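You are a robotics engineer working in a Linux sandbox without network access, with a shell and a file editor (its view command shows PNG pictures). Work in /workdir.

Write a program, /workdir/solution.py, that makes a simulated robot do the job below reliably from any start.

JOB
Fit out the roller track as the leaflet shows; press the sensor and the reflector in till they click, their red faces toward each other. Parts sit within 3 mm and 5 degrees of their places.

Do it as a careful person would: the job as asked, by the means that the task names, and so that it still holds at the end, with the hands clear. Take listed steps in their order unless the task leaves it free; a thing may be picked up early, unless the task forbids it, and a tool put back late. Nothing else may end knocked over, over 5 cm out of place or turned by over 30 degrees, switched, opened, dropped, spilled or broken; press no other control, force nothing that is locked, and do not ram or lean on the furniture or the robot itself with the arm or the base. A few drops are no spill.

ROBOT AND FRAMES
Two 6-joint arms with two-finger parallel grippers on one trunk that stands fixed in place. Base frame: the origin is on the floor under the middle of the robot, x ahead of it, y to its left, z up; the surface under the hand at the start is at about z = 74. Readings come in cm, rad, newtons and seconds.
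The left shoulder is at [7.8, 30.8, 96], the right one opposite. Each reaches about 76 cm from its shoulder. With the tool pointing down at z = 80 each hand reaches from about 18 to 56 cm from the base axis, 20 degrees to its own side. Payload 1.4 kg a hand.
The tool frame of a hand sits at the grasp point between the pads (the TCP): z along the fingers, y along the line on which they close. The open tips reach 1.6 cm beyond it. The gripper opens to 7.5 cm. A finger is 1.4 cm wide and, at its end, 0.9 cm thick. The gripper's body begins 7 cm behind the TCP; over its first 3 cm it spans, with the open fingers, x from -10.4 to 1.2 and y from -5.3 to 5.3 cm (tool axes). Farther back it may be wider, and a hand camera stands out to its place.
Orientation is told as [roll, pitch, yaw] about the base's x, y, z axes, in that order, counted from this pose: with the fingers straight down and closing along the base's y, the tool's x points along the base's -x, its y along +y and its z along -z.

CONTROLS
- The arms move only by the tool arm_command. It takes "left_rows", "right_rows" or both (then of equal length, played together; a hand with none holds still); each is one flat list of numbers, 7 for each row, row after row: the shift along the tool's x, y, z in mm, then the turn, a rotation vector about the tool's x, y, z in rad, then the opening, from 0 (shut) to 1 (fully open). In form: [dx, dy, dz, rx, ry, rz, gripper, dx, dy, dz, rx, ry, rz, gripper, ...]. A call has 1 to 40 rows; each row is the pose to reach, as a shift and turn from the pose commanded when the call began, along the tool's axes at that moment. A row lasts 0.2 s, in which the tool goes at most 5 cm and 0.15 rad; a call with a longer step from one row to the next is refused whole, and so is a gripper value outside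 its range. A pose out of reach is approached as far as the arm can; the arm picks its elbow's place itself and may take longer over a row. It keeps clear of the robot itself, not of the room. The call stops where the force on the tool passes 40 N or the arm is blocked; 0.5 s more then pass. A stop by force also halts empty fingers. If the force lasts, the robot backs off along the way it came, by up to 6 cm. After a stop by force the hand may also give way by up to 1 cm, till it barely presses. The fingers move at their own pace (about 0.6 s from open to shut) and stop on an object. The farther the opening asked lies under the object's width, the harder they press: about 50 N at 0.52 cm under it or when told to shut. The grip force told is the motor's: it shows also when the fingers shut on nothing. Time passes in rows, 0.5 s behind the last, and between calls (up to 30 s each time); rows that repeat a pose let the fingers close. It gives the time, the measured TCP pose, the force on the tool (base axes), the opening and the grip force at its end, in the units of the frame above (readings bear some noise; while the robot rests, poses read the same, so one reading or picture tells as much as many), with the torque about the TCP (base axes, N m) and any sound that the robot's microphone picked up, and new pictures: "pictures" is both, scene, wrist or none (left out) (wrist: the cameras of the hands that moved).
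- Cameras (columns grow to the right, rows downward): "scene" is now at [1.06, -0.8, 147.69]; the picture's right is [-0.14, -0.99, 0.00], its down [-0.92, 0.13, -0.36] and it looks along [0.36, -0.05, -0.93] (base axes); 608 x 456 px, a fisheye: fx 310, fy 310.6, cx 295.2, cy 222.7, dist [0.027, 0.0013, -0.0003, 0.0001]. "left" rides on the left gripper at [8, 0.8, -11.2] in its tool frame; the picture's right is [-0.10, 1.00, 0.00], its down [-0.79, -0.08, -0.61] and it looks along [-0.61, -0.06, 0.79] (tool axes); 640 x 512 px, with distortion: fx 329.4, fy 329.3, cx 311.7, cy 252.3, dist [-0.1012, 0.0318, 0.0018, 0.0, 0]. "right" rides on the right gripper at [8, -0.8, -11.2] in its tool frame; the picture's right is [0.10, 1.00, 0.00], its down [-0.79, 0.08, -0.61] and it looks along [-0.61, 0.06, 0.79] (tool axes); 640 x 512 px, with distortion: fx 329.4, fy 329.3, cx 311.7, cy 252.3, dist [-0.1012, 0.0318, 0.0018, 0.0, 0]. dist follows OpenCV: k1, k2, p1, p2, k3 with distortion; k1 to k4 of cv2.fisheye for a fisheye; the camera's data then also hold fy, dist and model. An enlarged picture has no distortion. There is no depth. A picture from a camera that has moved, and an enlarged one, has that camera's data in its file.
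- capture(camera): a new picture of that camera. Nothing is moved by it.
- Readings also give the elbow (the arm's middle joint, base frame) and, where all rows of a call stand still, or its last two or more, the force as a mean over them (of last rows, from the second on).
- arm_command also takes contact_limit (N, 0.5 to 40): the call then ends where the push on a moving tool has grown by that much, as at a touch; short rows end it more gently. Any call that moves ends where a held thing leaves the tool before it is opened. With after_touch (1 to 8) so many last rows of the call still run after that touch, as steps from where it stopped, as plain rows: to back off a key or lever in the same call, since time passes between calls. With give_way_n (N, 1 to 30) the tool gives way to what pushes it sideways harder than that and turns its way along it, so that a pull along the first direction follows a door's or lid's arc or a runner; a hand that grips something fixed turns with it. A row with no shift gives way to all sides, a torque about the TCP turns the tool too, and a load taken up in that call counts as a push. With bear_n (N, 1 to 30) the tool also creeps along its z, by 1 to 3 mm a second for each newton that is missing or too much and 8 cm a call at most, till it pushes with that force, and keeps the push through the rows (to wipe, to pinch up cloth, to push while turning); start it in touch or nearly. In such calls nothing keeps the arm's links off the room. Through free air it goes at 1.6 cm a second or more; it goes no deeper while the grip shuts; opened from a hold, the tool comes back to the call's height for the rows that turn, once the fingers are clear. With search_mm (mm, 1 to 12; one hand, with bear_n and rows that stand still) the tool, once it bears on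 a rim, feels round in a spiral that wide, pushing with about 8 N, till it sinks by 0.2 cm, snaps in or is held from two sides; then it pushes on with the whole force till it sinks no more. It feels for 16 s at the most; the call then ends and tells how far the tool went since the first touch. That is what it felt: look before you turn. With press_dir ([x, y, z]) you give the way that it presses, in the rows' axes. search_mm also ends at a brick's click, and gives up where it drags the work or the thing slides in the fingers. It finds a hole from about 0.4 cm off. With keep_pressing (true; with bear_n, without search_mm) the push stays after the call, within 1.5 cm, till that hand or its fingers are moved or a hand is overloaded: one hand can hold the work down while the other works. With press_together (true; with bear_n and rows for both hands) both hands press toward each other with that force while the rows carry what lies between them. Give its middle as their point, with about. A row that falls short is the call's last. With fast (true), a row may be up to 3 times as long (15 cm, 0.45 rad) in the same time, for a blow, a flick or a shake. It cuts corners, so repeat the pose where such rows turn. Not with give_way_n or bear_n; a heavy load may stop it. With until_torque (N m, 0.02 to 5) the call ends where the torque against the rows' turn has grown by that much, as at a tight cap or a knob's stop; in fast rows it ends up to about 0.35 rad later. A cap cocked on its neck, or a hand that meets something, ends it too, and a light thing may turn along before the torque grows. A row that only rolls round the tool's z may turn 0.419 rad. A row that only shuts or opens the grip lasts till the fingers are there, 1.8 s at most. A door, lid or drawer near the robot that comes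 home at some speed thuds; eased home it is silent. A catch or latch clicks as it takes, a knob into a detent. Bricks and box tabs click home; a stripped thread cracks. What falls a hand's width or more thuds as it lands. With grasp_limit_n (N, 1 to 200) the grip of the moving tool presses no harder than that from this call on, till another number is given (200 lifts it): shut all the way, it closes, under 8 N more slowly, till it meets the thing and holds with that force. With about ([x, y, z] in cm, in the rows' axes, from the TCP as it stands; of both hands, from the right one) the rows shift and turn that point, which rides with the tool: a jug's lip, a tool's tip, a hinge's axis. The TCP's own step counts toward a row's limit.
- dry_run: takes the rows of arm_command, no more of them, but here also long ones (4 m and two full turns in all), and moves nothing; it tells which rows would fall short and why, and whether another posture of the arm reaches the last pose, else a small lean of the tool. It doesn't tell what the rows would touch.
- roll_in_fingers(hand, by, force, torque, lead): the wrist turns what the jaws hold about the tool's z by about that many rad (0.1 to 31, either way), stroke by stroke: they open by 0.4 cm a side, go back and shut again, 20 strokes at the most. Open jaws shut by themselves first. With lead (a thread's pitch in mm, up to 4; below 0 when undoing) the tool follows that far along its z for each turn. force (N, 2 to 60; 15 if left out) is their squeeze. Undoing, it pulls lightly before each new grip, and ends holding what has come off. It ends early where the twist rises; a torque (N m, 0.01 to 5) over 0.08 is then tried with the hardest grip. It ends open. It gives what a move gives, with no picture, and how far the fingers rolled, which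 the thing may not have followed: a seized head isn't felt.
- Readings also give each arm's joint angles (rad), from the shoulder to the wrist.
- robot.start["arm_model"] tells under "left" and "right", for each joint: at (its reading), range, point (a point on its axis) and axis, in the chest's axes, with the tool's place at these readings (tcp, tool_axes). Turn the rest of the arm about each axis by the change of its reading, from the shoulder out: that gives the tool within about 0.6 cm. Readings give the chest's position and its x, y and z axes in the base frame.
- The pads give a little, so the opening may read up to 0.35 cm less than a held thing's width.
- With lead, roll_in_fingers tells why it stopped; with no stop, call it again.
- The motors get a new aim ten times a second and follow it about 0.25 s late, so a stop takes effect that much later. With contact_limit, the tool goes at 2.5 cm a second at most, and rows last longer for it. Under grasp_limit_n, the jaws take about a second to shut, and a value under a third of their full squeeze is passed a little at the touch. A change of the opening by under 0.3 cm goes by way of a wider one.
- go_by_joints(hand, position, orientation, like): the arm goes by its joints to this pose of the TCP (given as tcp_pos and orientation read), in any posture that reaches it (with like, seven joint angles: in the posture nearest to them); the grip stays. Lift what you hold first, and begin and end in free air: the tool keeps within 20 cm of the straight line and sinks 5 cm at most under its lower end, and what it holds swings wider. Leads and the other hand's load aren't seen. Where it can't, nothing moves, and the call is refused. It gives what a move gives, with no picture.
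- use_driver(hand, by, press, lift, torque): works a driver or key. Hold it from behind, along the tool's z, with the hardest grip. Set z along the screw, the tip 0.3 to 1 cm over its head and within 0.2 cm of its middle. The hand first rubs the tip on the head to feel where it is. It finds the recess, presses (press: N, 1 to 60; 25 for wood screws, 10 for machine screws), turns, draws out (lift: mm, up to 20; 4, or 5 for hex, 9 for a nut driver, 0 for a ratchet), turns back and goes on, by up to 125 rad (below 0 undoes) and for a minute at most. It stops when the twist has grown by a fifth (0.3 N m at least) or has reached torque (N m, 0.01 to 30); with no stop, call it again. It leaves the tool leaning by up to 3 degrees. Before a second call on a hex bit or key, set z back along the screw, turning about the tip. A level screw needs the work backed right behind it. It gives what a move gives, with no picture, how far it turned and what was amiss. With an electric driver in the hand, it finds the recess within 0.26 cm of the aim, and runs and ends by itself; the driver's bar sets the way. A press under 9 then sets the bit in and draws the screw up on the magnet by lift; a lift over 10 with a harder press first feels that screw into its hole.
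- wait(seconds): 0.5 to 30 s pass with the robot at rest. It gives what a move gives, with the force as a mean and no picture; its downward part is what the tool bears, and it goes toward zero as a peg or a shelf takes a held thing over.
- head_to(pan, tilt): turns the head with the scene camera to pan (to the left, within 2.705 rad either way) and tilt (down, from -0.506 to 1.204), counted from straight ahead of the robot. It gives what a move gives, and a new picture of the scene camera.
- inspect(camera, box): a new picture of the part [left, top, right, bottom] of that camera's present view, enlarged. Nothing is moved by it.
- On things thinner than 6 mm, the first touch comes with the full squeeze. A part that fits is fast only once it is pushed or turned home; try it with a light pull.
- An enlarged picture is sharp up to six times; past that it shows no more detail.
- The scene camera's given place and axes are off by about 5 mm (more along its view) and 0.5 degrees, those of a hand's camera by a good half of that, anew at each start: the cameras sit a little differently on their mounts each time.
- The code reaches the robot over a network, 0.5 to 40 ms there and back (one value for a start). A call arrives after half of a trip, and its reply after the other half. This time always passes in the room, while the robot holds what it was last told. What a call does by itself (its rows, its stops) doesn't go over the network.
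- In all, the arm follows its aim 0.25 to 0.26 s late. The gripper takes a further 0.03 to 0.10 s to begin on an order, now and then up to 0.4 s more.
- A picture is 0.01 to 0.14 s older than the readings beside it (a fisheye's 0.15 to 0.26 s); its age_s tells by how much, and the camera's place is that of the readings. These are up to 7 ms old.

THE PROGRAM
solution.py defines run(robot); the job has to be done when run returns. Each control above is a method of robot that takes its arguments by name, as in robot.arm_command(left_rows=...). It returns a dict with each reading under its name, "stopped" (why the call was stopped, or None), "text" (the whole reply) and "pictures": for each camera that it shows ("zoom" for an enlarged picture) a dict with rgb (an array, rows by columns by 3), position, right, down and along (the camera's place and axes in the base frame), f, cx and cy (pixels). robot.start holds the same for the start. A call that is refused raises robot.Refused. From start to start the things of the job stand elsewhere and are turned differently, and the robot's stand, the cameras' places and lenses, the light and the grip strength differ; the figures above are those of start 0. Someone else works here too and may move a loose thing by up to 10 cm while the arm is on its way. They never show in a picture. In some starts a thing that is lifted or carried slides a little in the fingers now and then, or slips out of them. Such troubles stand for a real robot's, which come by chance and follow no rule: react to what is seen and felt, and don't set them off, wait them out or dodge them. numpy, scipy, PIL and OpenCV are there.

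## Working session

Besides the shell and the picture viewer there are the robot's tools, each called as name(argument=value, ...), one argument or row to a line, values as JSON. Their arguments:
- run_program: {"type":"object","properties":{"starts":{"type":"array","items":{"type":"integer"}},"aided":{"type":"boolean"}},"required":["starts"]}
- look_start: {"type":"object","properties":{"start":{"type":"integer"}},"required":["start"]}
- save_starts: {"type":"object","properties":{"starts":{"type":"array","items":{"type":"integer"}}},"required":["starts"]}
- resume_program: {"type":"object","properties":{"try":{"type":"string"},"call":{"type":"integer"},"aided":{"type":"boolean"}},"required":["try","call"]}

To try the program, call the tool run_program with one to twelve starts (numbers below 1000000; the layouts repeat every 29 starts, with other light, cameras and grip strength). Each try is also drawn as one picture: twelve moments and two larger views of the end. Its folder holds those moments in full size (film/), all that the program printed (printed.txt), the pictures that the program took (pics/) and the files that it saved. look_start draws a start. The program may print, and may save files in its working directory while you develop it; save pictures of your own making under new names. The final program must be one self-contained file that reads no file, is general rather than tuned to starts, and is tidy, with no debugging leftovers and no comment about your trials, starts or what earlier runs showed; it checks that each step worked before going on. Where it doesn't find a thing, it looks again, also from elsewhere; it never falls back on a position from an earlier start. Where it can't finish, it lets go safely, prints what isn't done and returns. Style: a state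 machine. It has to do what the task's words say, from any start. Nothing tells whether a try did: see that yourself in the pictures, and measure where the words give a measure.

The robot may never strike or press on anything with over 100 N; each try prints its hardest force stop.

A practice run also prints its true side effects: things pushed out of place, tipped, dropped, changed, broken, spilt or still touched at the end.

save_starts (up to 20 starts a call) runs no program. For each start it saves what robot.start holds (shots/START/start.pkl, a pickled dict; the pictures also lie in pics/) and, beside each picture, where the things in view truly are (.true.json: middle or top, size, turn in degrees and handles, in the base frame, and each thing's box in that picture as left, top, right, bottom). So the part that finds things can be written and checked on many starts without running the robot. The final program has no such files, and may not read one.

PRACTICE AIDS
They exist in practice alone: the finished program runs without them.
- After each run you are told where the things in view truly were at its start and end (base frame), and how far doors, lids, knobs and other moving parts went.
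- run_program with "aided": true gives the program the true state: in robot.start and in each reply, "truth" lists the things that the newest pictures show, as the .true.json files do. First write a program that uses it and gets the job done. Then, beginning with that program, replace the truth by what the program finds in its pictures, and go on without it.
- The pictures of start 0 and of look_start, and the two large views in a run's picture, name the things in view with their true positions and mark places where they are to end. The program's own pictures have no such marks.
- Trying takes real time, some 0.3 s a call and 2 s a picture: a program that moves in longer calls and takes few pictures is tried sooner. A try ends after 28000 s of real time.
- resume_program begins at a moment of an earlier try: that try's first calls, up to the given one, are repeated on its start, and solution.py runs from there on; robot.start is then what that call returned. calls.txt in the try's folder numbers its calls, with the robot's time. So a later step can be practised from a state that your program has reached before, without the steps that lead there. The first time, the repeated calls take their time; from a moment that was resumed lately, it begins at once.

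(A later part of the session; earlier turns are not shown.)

View /workdir/pics/a.png

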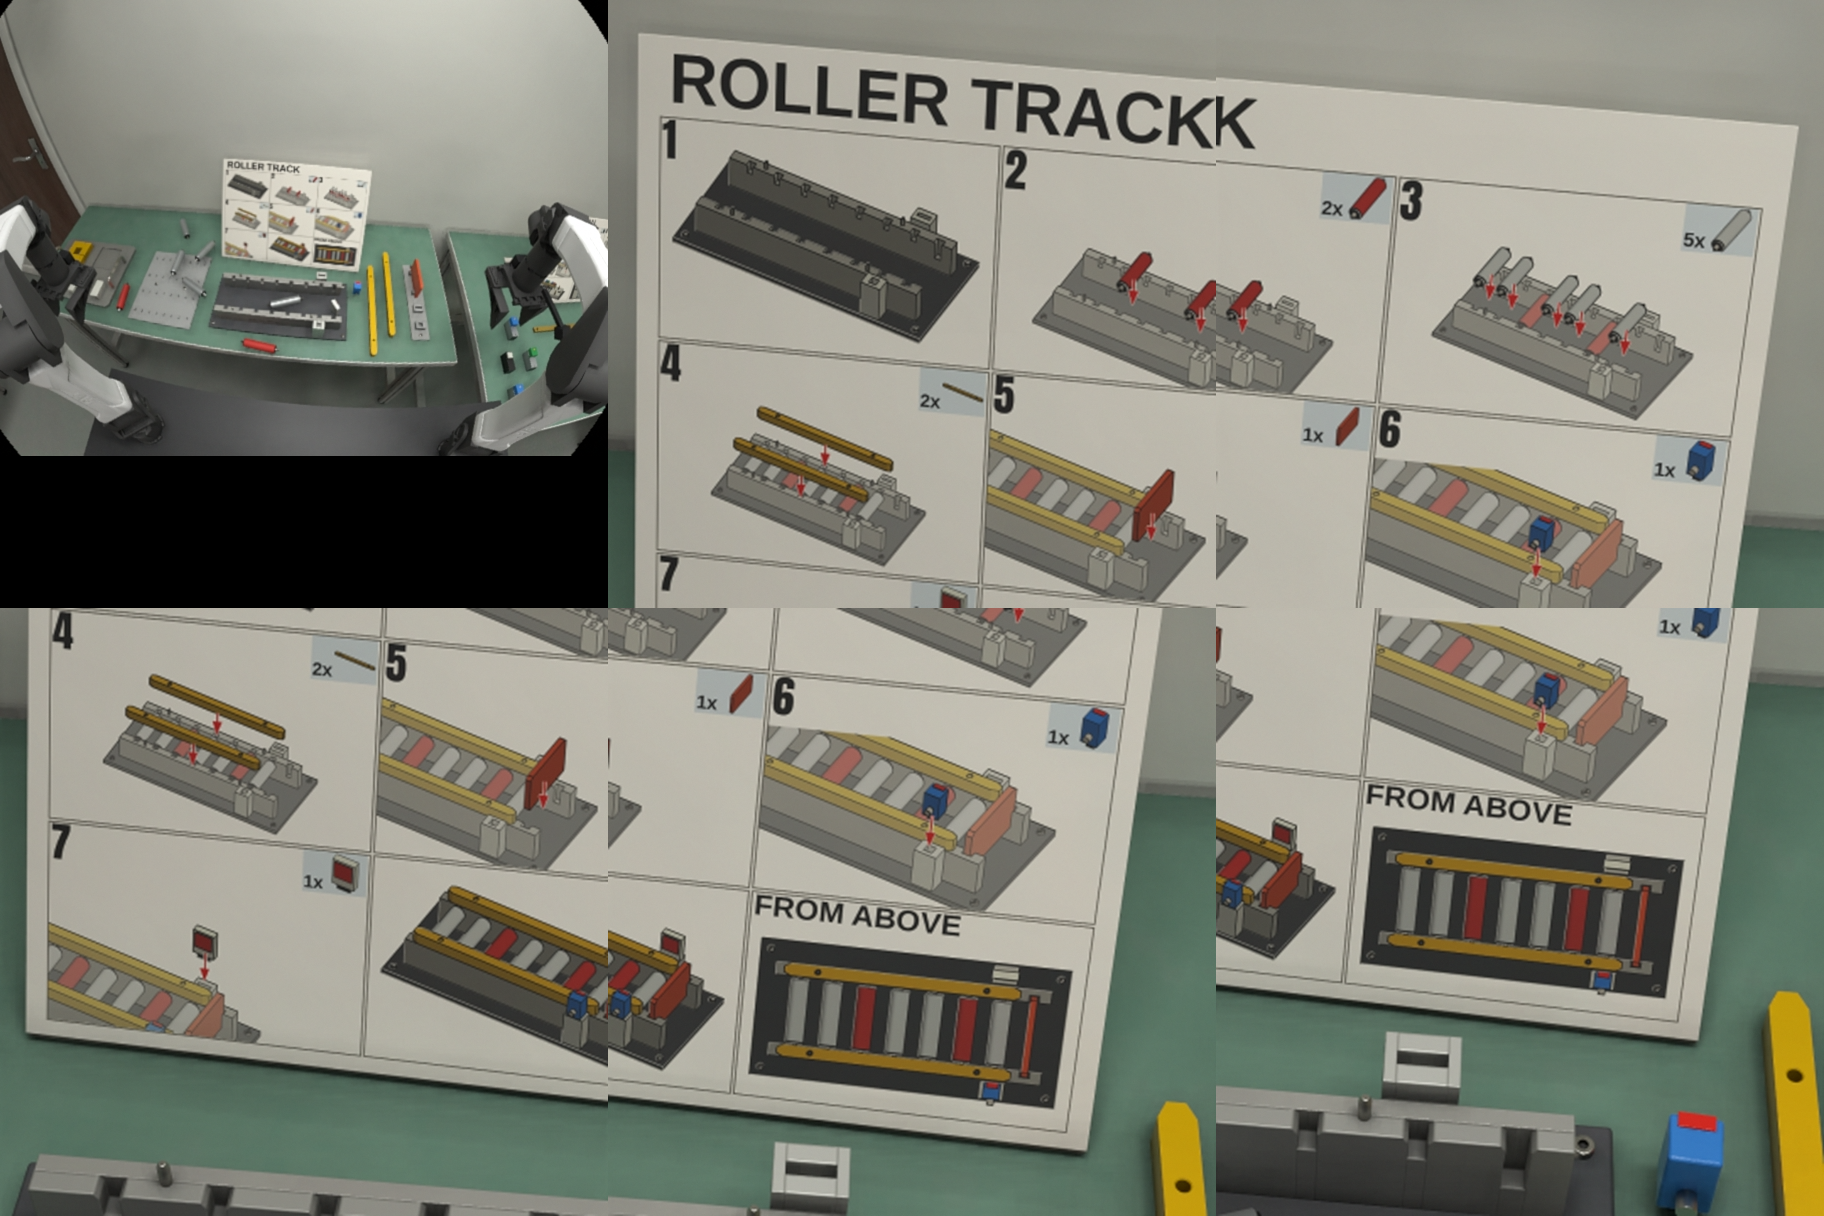

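View /workdir/pics/b.png

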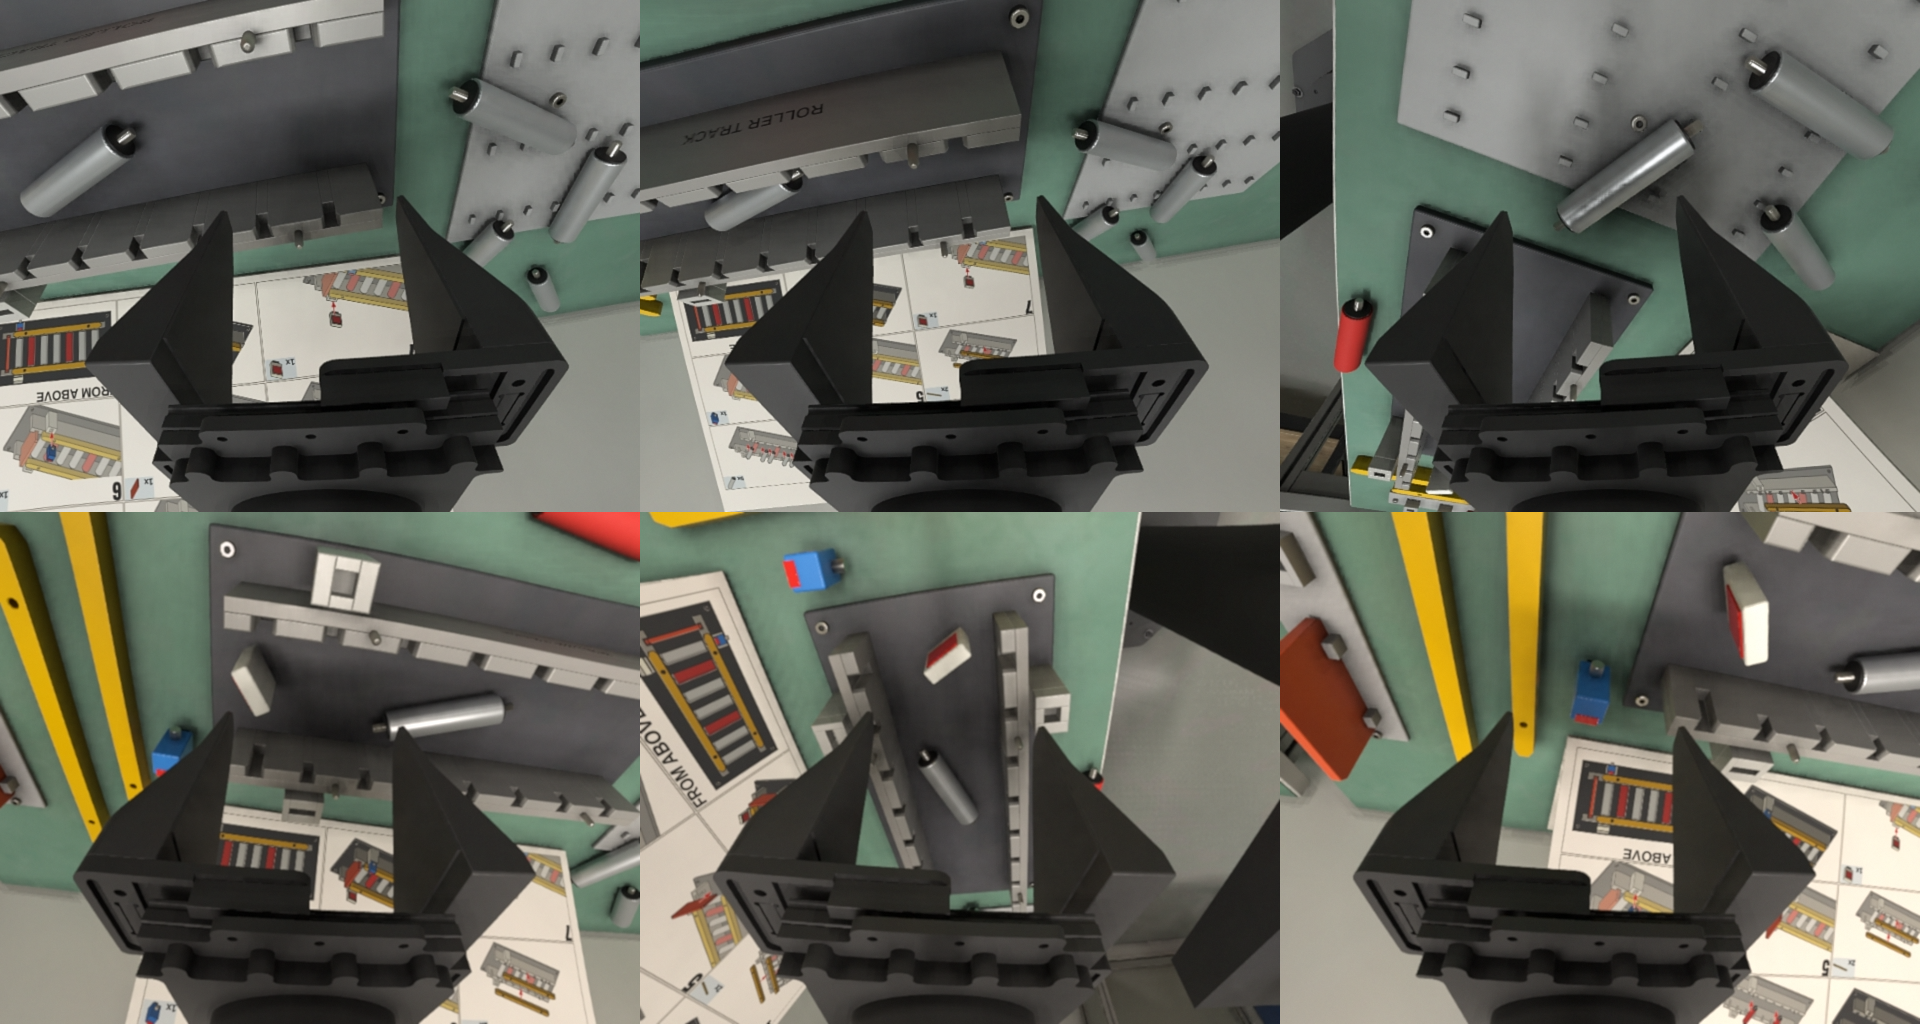

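```bash
cd /workdir; python -c "
import pickle,numpy as np
np.set_printoptions(precision=3,suppress=True,linewidth=160)
s=pickle.load(open('shots/3/start.pkl','rb'))
print(s.keys())
for k,v in s['arm_model']['left'].items(): print(k,np.array(v))
print({k:v for k,v in s['pictures']['left'].items() if k!='rgb'})
print({k:v for k,v in s['pictures']['scene'].items() if k!='rgb'})
L=pickle.load(open('runs/006_start1/log.pkl','rb'))
for n,k,r in L[1:6]:
    print(n,list(r.keys())); print(r['text'][:900])
"
python - <<E
import json
for s in range(15):
    t=json.load(open(f'/workdir/shots/{s}/pics/000_scene.true.json'))['things']
    print(s,[(x['name'],x['centre'],x['size'],x['yaw']) for x in t if x['name'] not in('steel roller','brake roller','side guide','light sensor','reflector','solenoid valve','blanking block','pallet box')][:4] if s<3 else [(x['name'],x['centre'],x['yaw']) for x in t if x['name'] in('end stop','leaflet')])
E
```

```text
dict_keys(['stopped', 'text', 't', 'left_tcp_pos', 'left_orientation', 'left_contact_force', 'left_wrist_torque', 'left_width', 'left_grip_force', 'left_joint angles', 'left_elbow', 'right_tcp_pos', 'right_orientation', 'right_contact_force', 'right_wrist_torque', 'right_width', 'right_grip_force', 'right_joint angles', 'right_elbow', 'chest position', 'chest axes', 'head pan, tilt', 'pictures', 'arm_model'])
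at [0.474 0.169 0.    1.457 1.49  1.565 0.472]
range [[-2.583  3.019]
 [-1.536  2.059]
 [ 0.     0.   ]
 [ 0.035  3.054]
 [-1.536  1.536]
 [ 0.035  3.107]
 [-2.059  2.059]]
point [[ 6.   30.   -4.09]
 [ 7.78 29.09  0.  ]
 [ 7.78 29.09  0.  ]
 [11.73 27.06 26.02]
 [33.8  15.75 30.65]
 [37.48 13.87 23.35]
 [34.04 15.61 19.72]]
axis [[ 0.     0.    -1.   ]
 [ 0.456  0.89   0.   ]
 [ 0.     0.     0.   ]
 [ 0.456  0.89   0.   ]
 [ 0.456  0.89   0.   ]
 [ 0.89  -0.456  0.025]
 [-0.02   0.016  1.   ]]
slides [False False False False False False False]
tcp [29.9  15.41  6.54]
tool_axes [[-1.     0.002 -0.02 ]
 [ 0.002  1.    -0.016]
 [ 0.02  -0.016 -1.   ]]
{'position': array([ 21.59,  16.39, 113.46]), 'right': array([ 0.1  ,  0.995, -0.013]), 'down': array([ 0.775, -0.07 ,  0.628]), 'along': array([ 0.624, -0.073, -0.778]), 'f': 329.4, 'cx': 311.7, 'cy': 252.3, 'fy': 329.3, 'dist': array([-0.101,  0.032,  0.002,  0.   ,  0.   ]), 'model': 'radial', 'age_s': 0.088}
{'position': array([  2.77,  -0.65, 149.25]), 'right': array([-0.088, -0.996,  0.   ]), 'down': array([-0.817,  0.073, -0.572]), 'along': array([ 0.57 , -0.051, -0.82 ]), 'f': 310.0, 'cx': 295.2, 'cy': 222.7, 'fy': 310.6, 'dist': array([ 0.027,  0.001, -0.   ,  0.   ]), 'model': 'fisheye', 'age_s': 0.212}
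head_to ['stopped', 'text', 't', 'left_tcp_pos', 'left_orientation', 'left_contact_force', 'left_wrist_torque', 'left_width', 'left_grip_force', 'left_joint angles', 'left_elbow', 'right_tcp_pos', 'right_orientation', 'right_contact_force', 'right_wrist_torque', 'right_width', 'right_grip_force', 'right_joint angles', 'right_elbow', 'chest position', 'chest axes', 'head pan, tilt', 'truth', 'pictures']
t: 1.2
left_tcp_pos: [21.76, 50.88, 98.27]
left_orientation: [0.012, 0.0, 0.002]
left_contact_force: [0.2, -0.3, -0.3]
left_wrist_torque: [0.01, 0.0, -0.02]
left_width: 7.5
left_grip_force: 0.1
left_joint angles: [-0.798, 0.059, 0.0, 1.752, 1.319, 1.58, -0.796]
left_elbow: [8.22, 32.42, 122.32]
right_tcp_pos: [29.69, -40.92, 98.13]
right_orientation: [-0.011, -0.004, -0.003]
right_contact_force: [-0.1, -0.1, 0.1]
right_wrist_torque: [0.01, 0.03, 0.04]
right_width: 7.49
right_grip_force: 0.1
right_joint angles: [-0.367, 0.105, 0.0, 1.71, 1.319, 1.58, -0.363]
right_elbow: [10.46, -31.82, 122.58]
chest position: [0.02, 0.0, 95.98]
chest axes: [[1.0, 0.0, 0.0], [0.0, 1.0, 0.0], [0.0, 0.0, 1.0]]
head pan, tilt: [0.099, 0.901]
arm_command ['stopped', 'text', 't', 'left_tcp_pos', 'left_orientation', 'left_contact_force', 'left_wrist_torque', 'left_width', 'left_grip_force', 'left_joint angles', 'left_elbow', 'right_tcp_pos', 'right_orientation', 'right_contact_force', 'right_wrist_torque', 'right_width', 'right_grip_force', 'right_joint angles', 'right_elbow', "left joints allow a turn about the tool's z of", 'chest position', 'chest axes', 'head pan, tilt', 'truth', 'pictures']
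t: 4.5
left_tcp_pos: [44.86, 20.82, 94.95]
left_orientation: [-0.004, -0.005, 0.0]
left_contact_force: [-5.1, 1.1, -1.6]
left_wrist_torque: [-0.09, -0.07, -0.03]
left_width: 7.5
left_grip_force: 0.0
left_joint angles: [0.208, 0.702, 0.0, 0.998, 1.436, 1.569, 0.208]
left_elbow: [24.67, 25.96, 116.08]
right_tcp_pos: [29.69, -40.92, 98.13]
right_orientation: [-0.011, -0.004, -0.001]
right_contact_force: [-0.6, -0.2, 0.6]
right_wrist_torque: [0.03, 0.0, -0.02]
right_width: 7.49
right_grip_force: 0.1
right_joint angles: [-0.367, 0.105, 0.0, 1.71, 1.319, 1.58, -0.363]
right_elbow: [10.46, -31.82, 122.58]
left joints allow a turn about the tool's z of: [2.269, -1.92]
chest position: [0.02, 0.0, 95.98]
chest axes: [[1.0, 0.0, 0.0], [0.0, 1.0, 0.0], [0.0, 0.0, 1.0]]
head pan, tilt: [0.099, 0.901]
arm_command ['stopped', 'text', 't', 'left_tcp_pos', 'left_orientation', 'left_contact_force', 'left_wrist_torque', 'left_width', 'left_grip_force', 'left_joint angles', 'left_elbow', 'right_tcp_pos', 'right_orientation', 'right_contact_force', 'right_wrist_torque', 'right_width', 'right_grip_force', 'right_joint angles', 'right_elbow', "left joints allow a turn about the tool's z of", 'chest position', 'chest axes', 'head pan, tilt', 'truth', 'pictures']
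t: 6.0
left_tcp_pos: [45.86, 20.89, 83.77]
left_orientation: [0.0, -0.196, -0.003]
left_contact_force: [2.5, -0.8, -0.2]
left_wrist_torque: [-0.02, 0.04, -0.05]
left_width: 7.5
left_grip_force: 0.0
left_joint angles: [0.218, 0.611, 0.0, 1.583, 0.756, 1.611, 0.211]
left_elbow: [22.49, 26.45, 117.51]
right_tcp_pos: [29.7, -40.91, 98.13]
right_orientation: [-0.011, -0.004, -0.001]
right_contact_force: [0.1, -0.4, -0.1]
right_wrist_torque: [-0.01, 0.01, 0.01]
right_width: 7.49
right_grip_force: 0.1
right_joint angles: [-0.367, 0.105, 0.0, 1.71, 1.319, 1.58, -0.363]
right_elbow: [10.46, -31.82, 122.58]
left joints allow a turn about the tool's z of: [2.269, -1.92]
chest position: [0.02, 0.0, 95.98]
chest axes: [[1.0, 0.0, 0.0], [0.0, 1.0, 0.0], [0.0, 0.0, 1.0]]
head pan, tilt: [0.099, 0.901]
inspect ['stopped', 'text', '3.30 times; it has an f, cx and cy of its own', 'truth', 'pictures']
3.30 times; it has an f, cx and cy of its own
inspect ['stopped', 'text', '3.62 times; it has an f, cx and cy of its own', 'truth', 'pictures']
3.62 times; it has an f, cx and cy of its own
0 [('end stop', [49.7, -49.8, 77.6], [0.8, 10.2, 6.0], -90.0)]
1 [('end stop', [54.7, -29.8, 77.6], [0.8, 10.2, 6.0], -90.0)]
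2 [('end stop', [59.7, -44.8, 77.6], [0.8, 10.2, 6.0], -90.0)]
3 [('end stop', [44.7, -39.8, 77.6], -90.0), ('leaflet', [59.2, -1.8, 87.3], -91.0)]
4 [('end stop', [49.7, -39.8, 77.6], -90.0), ('leaflet', [63.6, -2.5, 87.3], -90.0)]
5 [('end stop', [44.7, -39.8, 77.6], -90.0), ('leaflet', [56.4, -2.6, 87.3], -90.0)]
6 [('end stop', [49.7, -39.8, 77.6], -90.0), ('leaflet', [62.6, -3.1, 87.3], -89.0)]
7 [('end stop', [54.7, -39.8, 77.6], -90.0), ('leaflet', [66.2, -3.2, 87.3], -90.0)]
8 [('end stop', [54.7, -44.8, 77.6], -90.0)]
9 [('end stop', [49.7, -29.8, 77.6], -90.0), ('leaflet', [62.5, 6.6, 87.3], -92.0)]
10 [('end stop', [54.7, -39.8, 77.6], -90.0)]
11 [('end stop', [54.7, -39.8, 77.6], -90.0)]
12 [('end stop', [49.7, -49.8, 77.6], -90.0)]
13 [('end stop', [54.7, -39.8, 77.6], -90.0)]
14 [('end stop', [44.7, -34.8, 77.6], -90.0), ('leaflet', [59.0, 4.0, 87.3], -90.0)]
```

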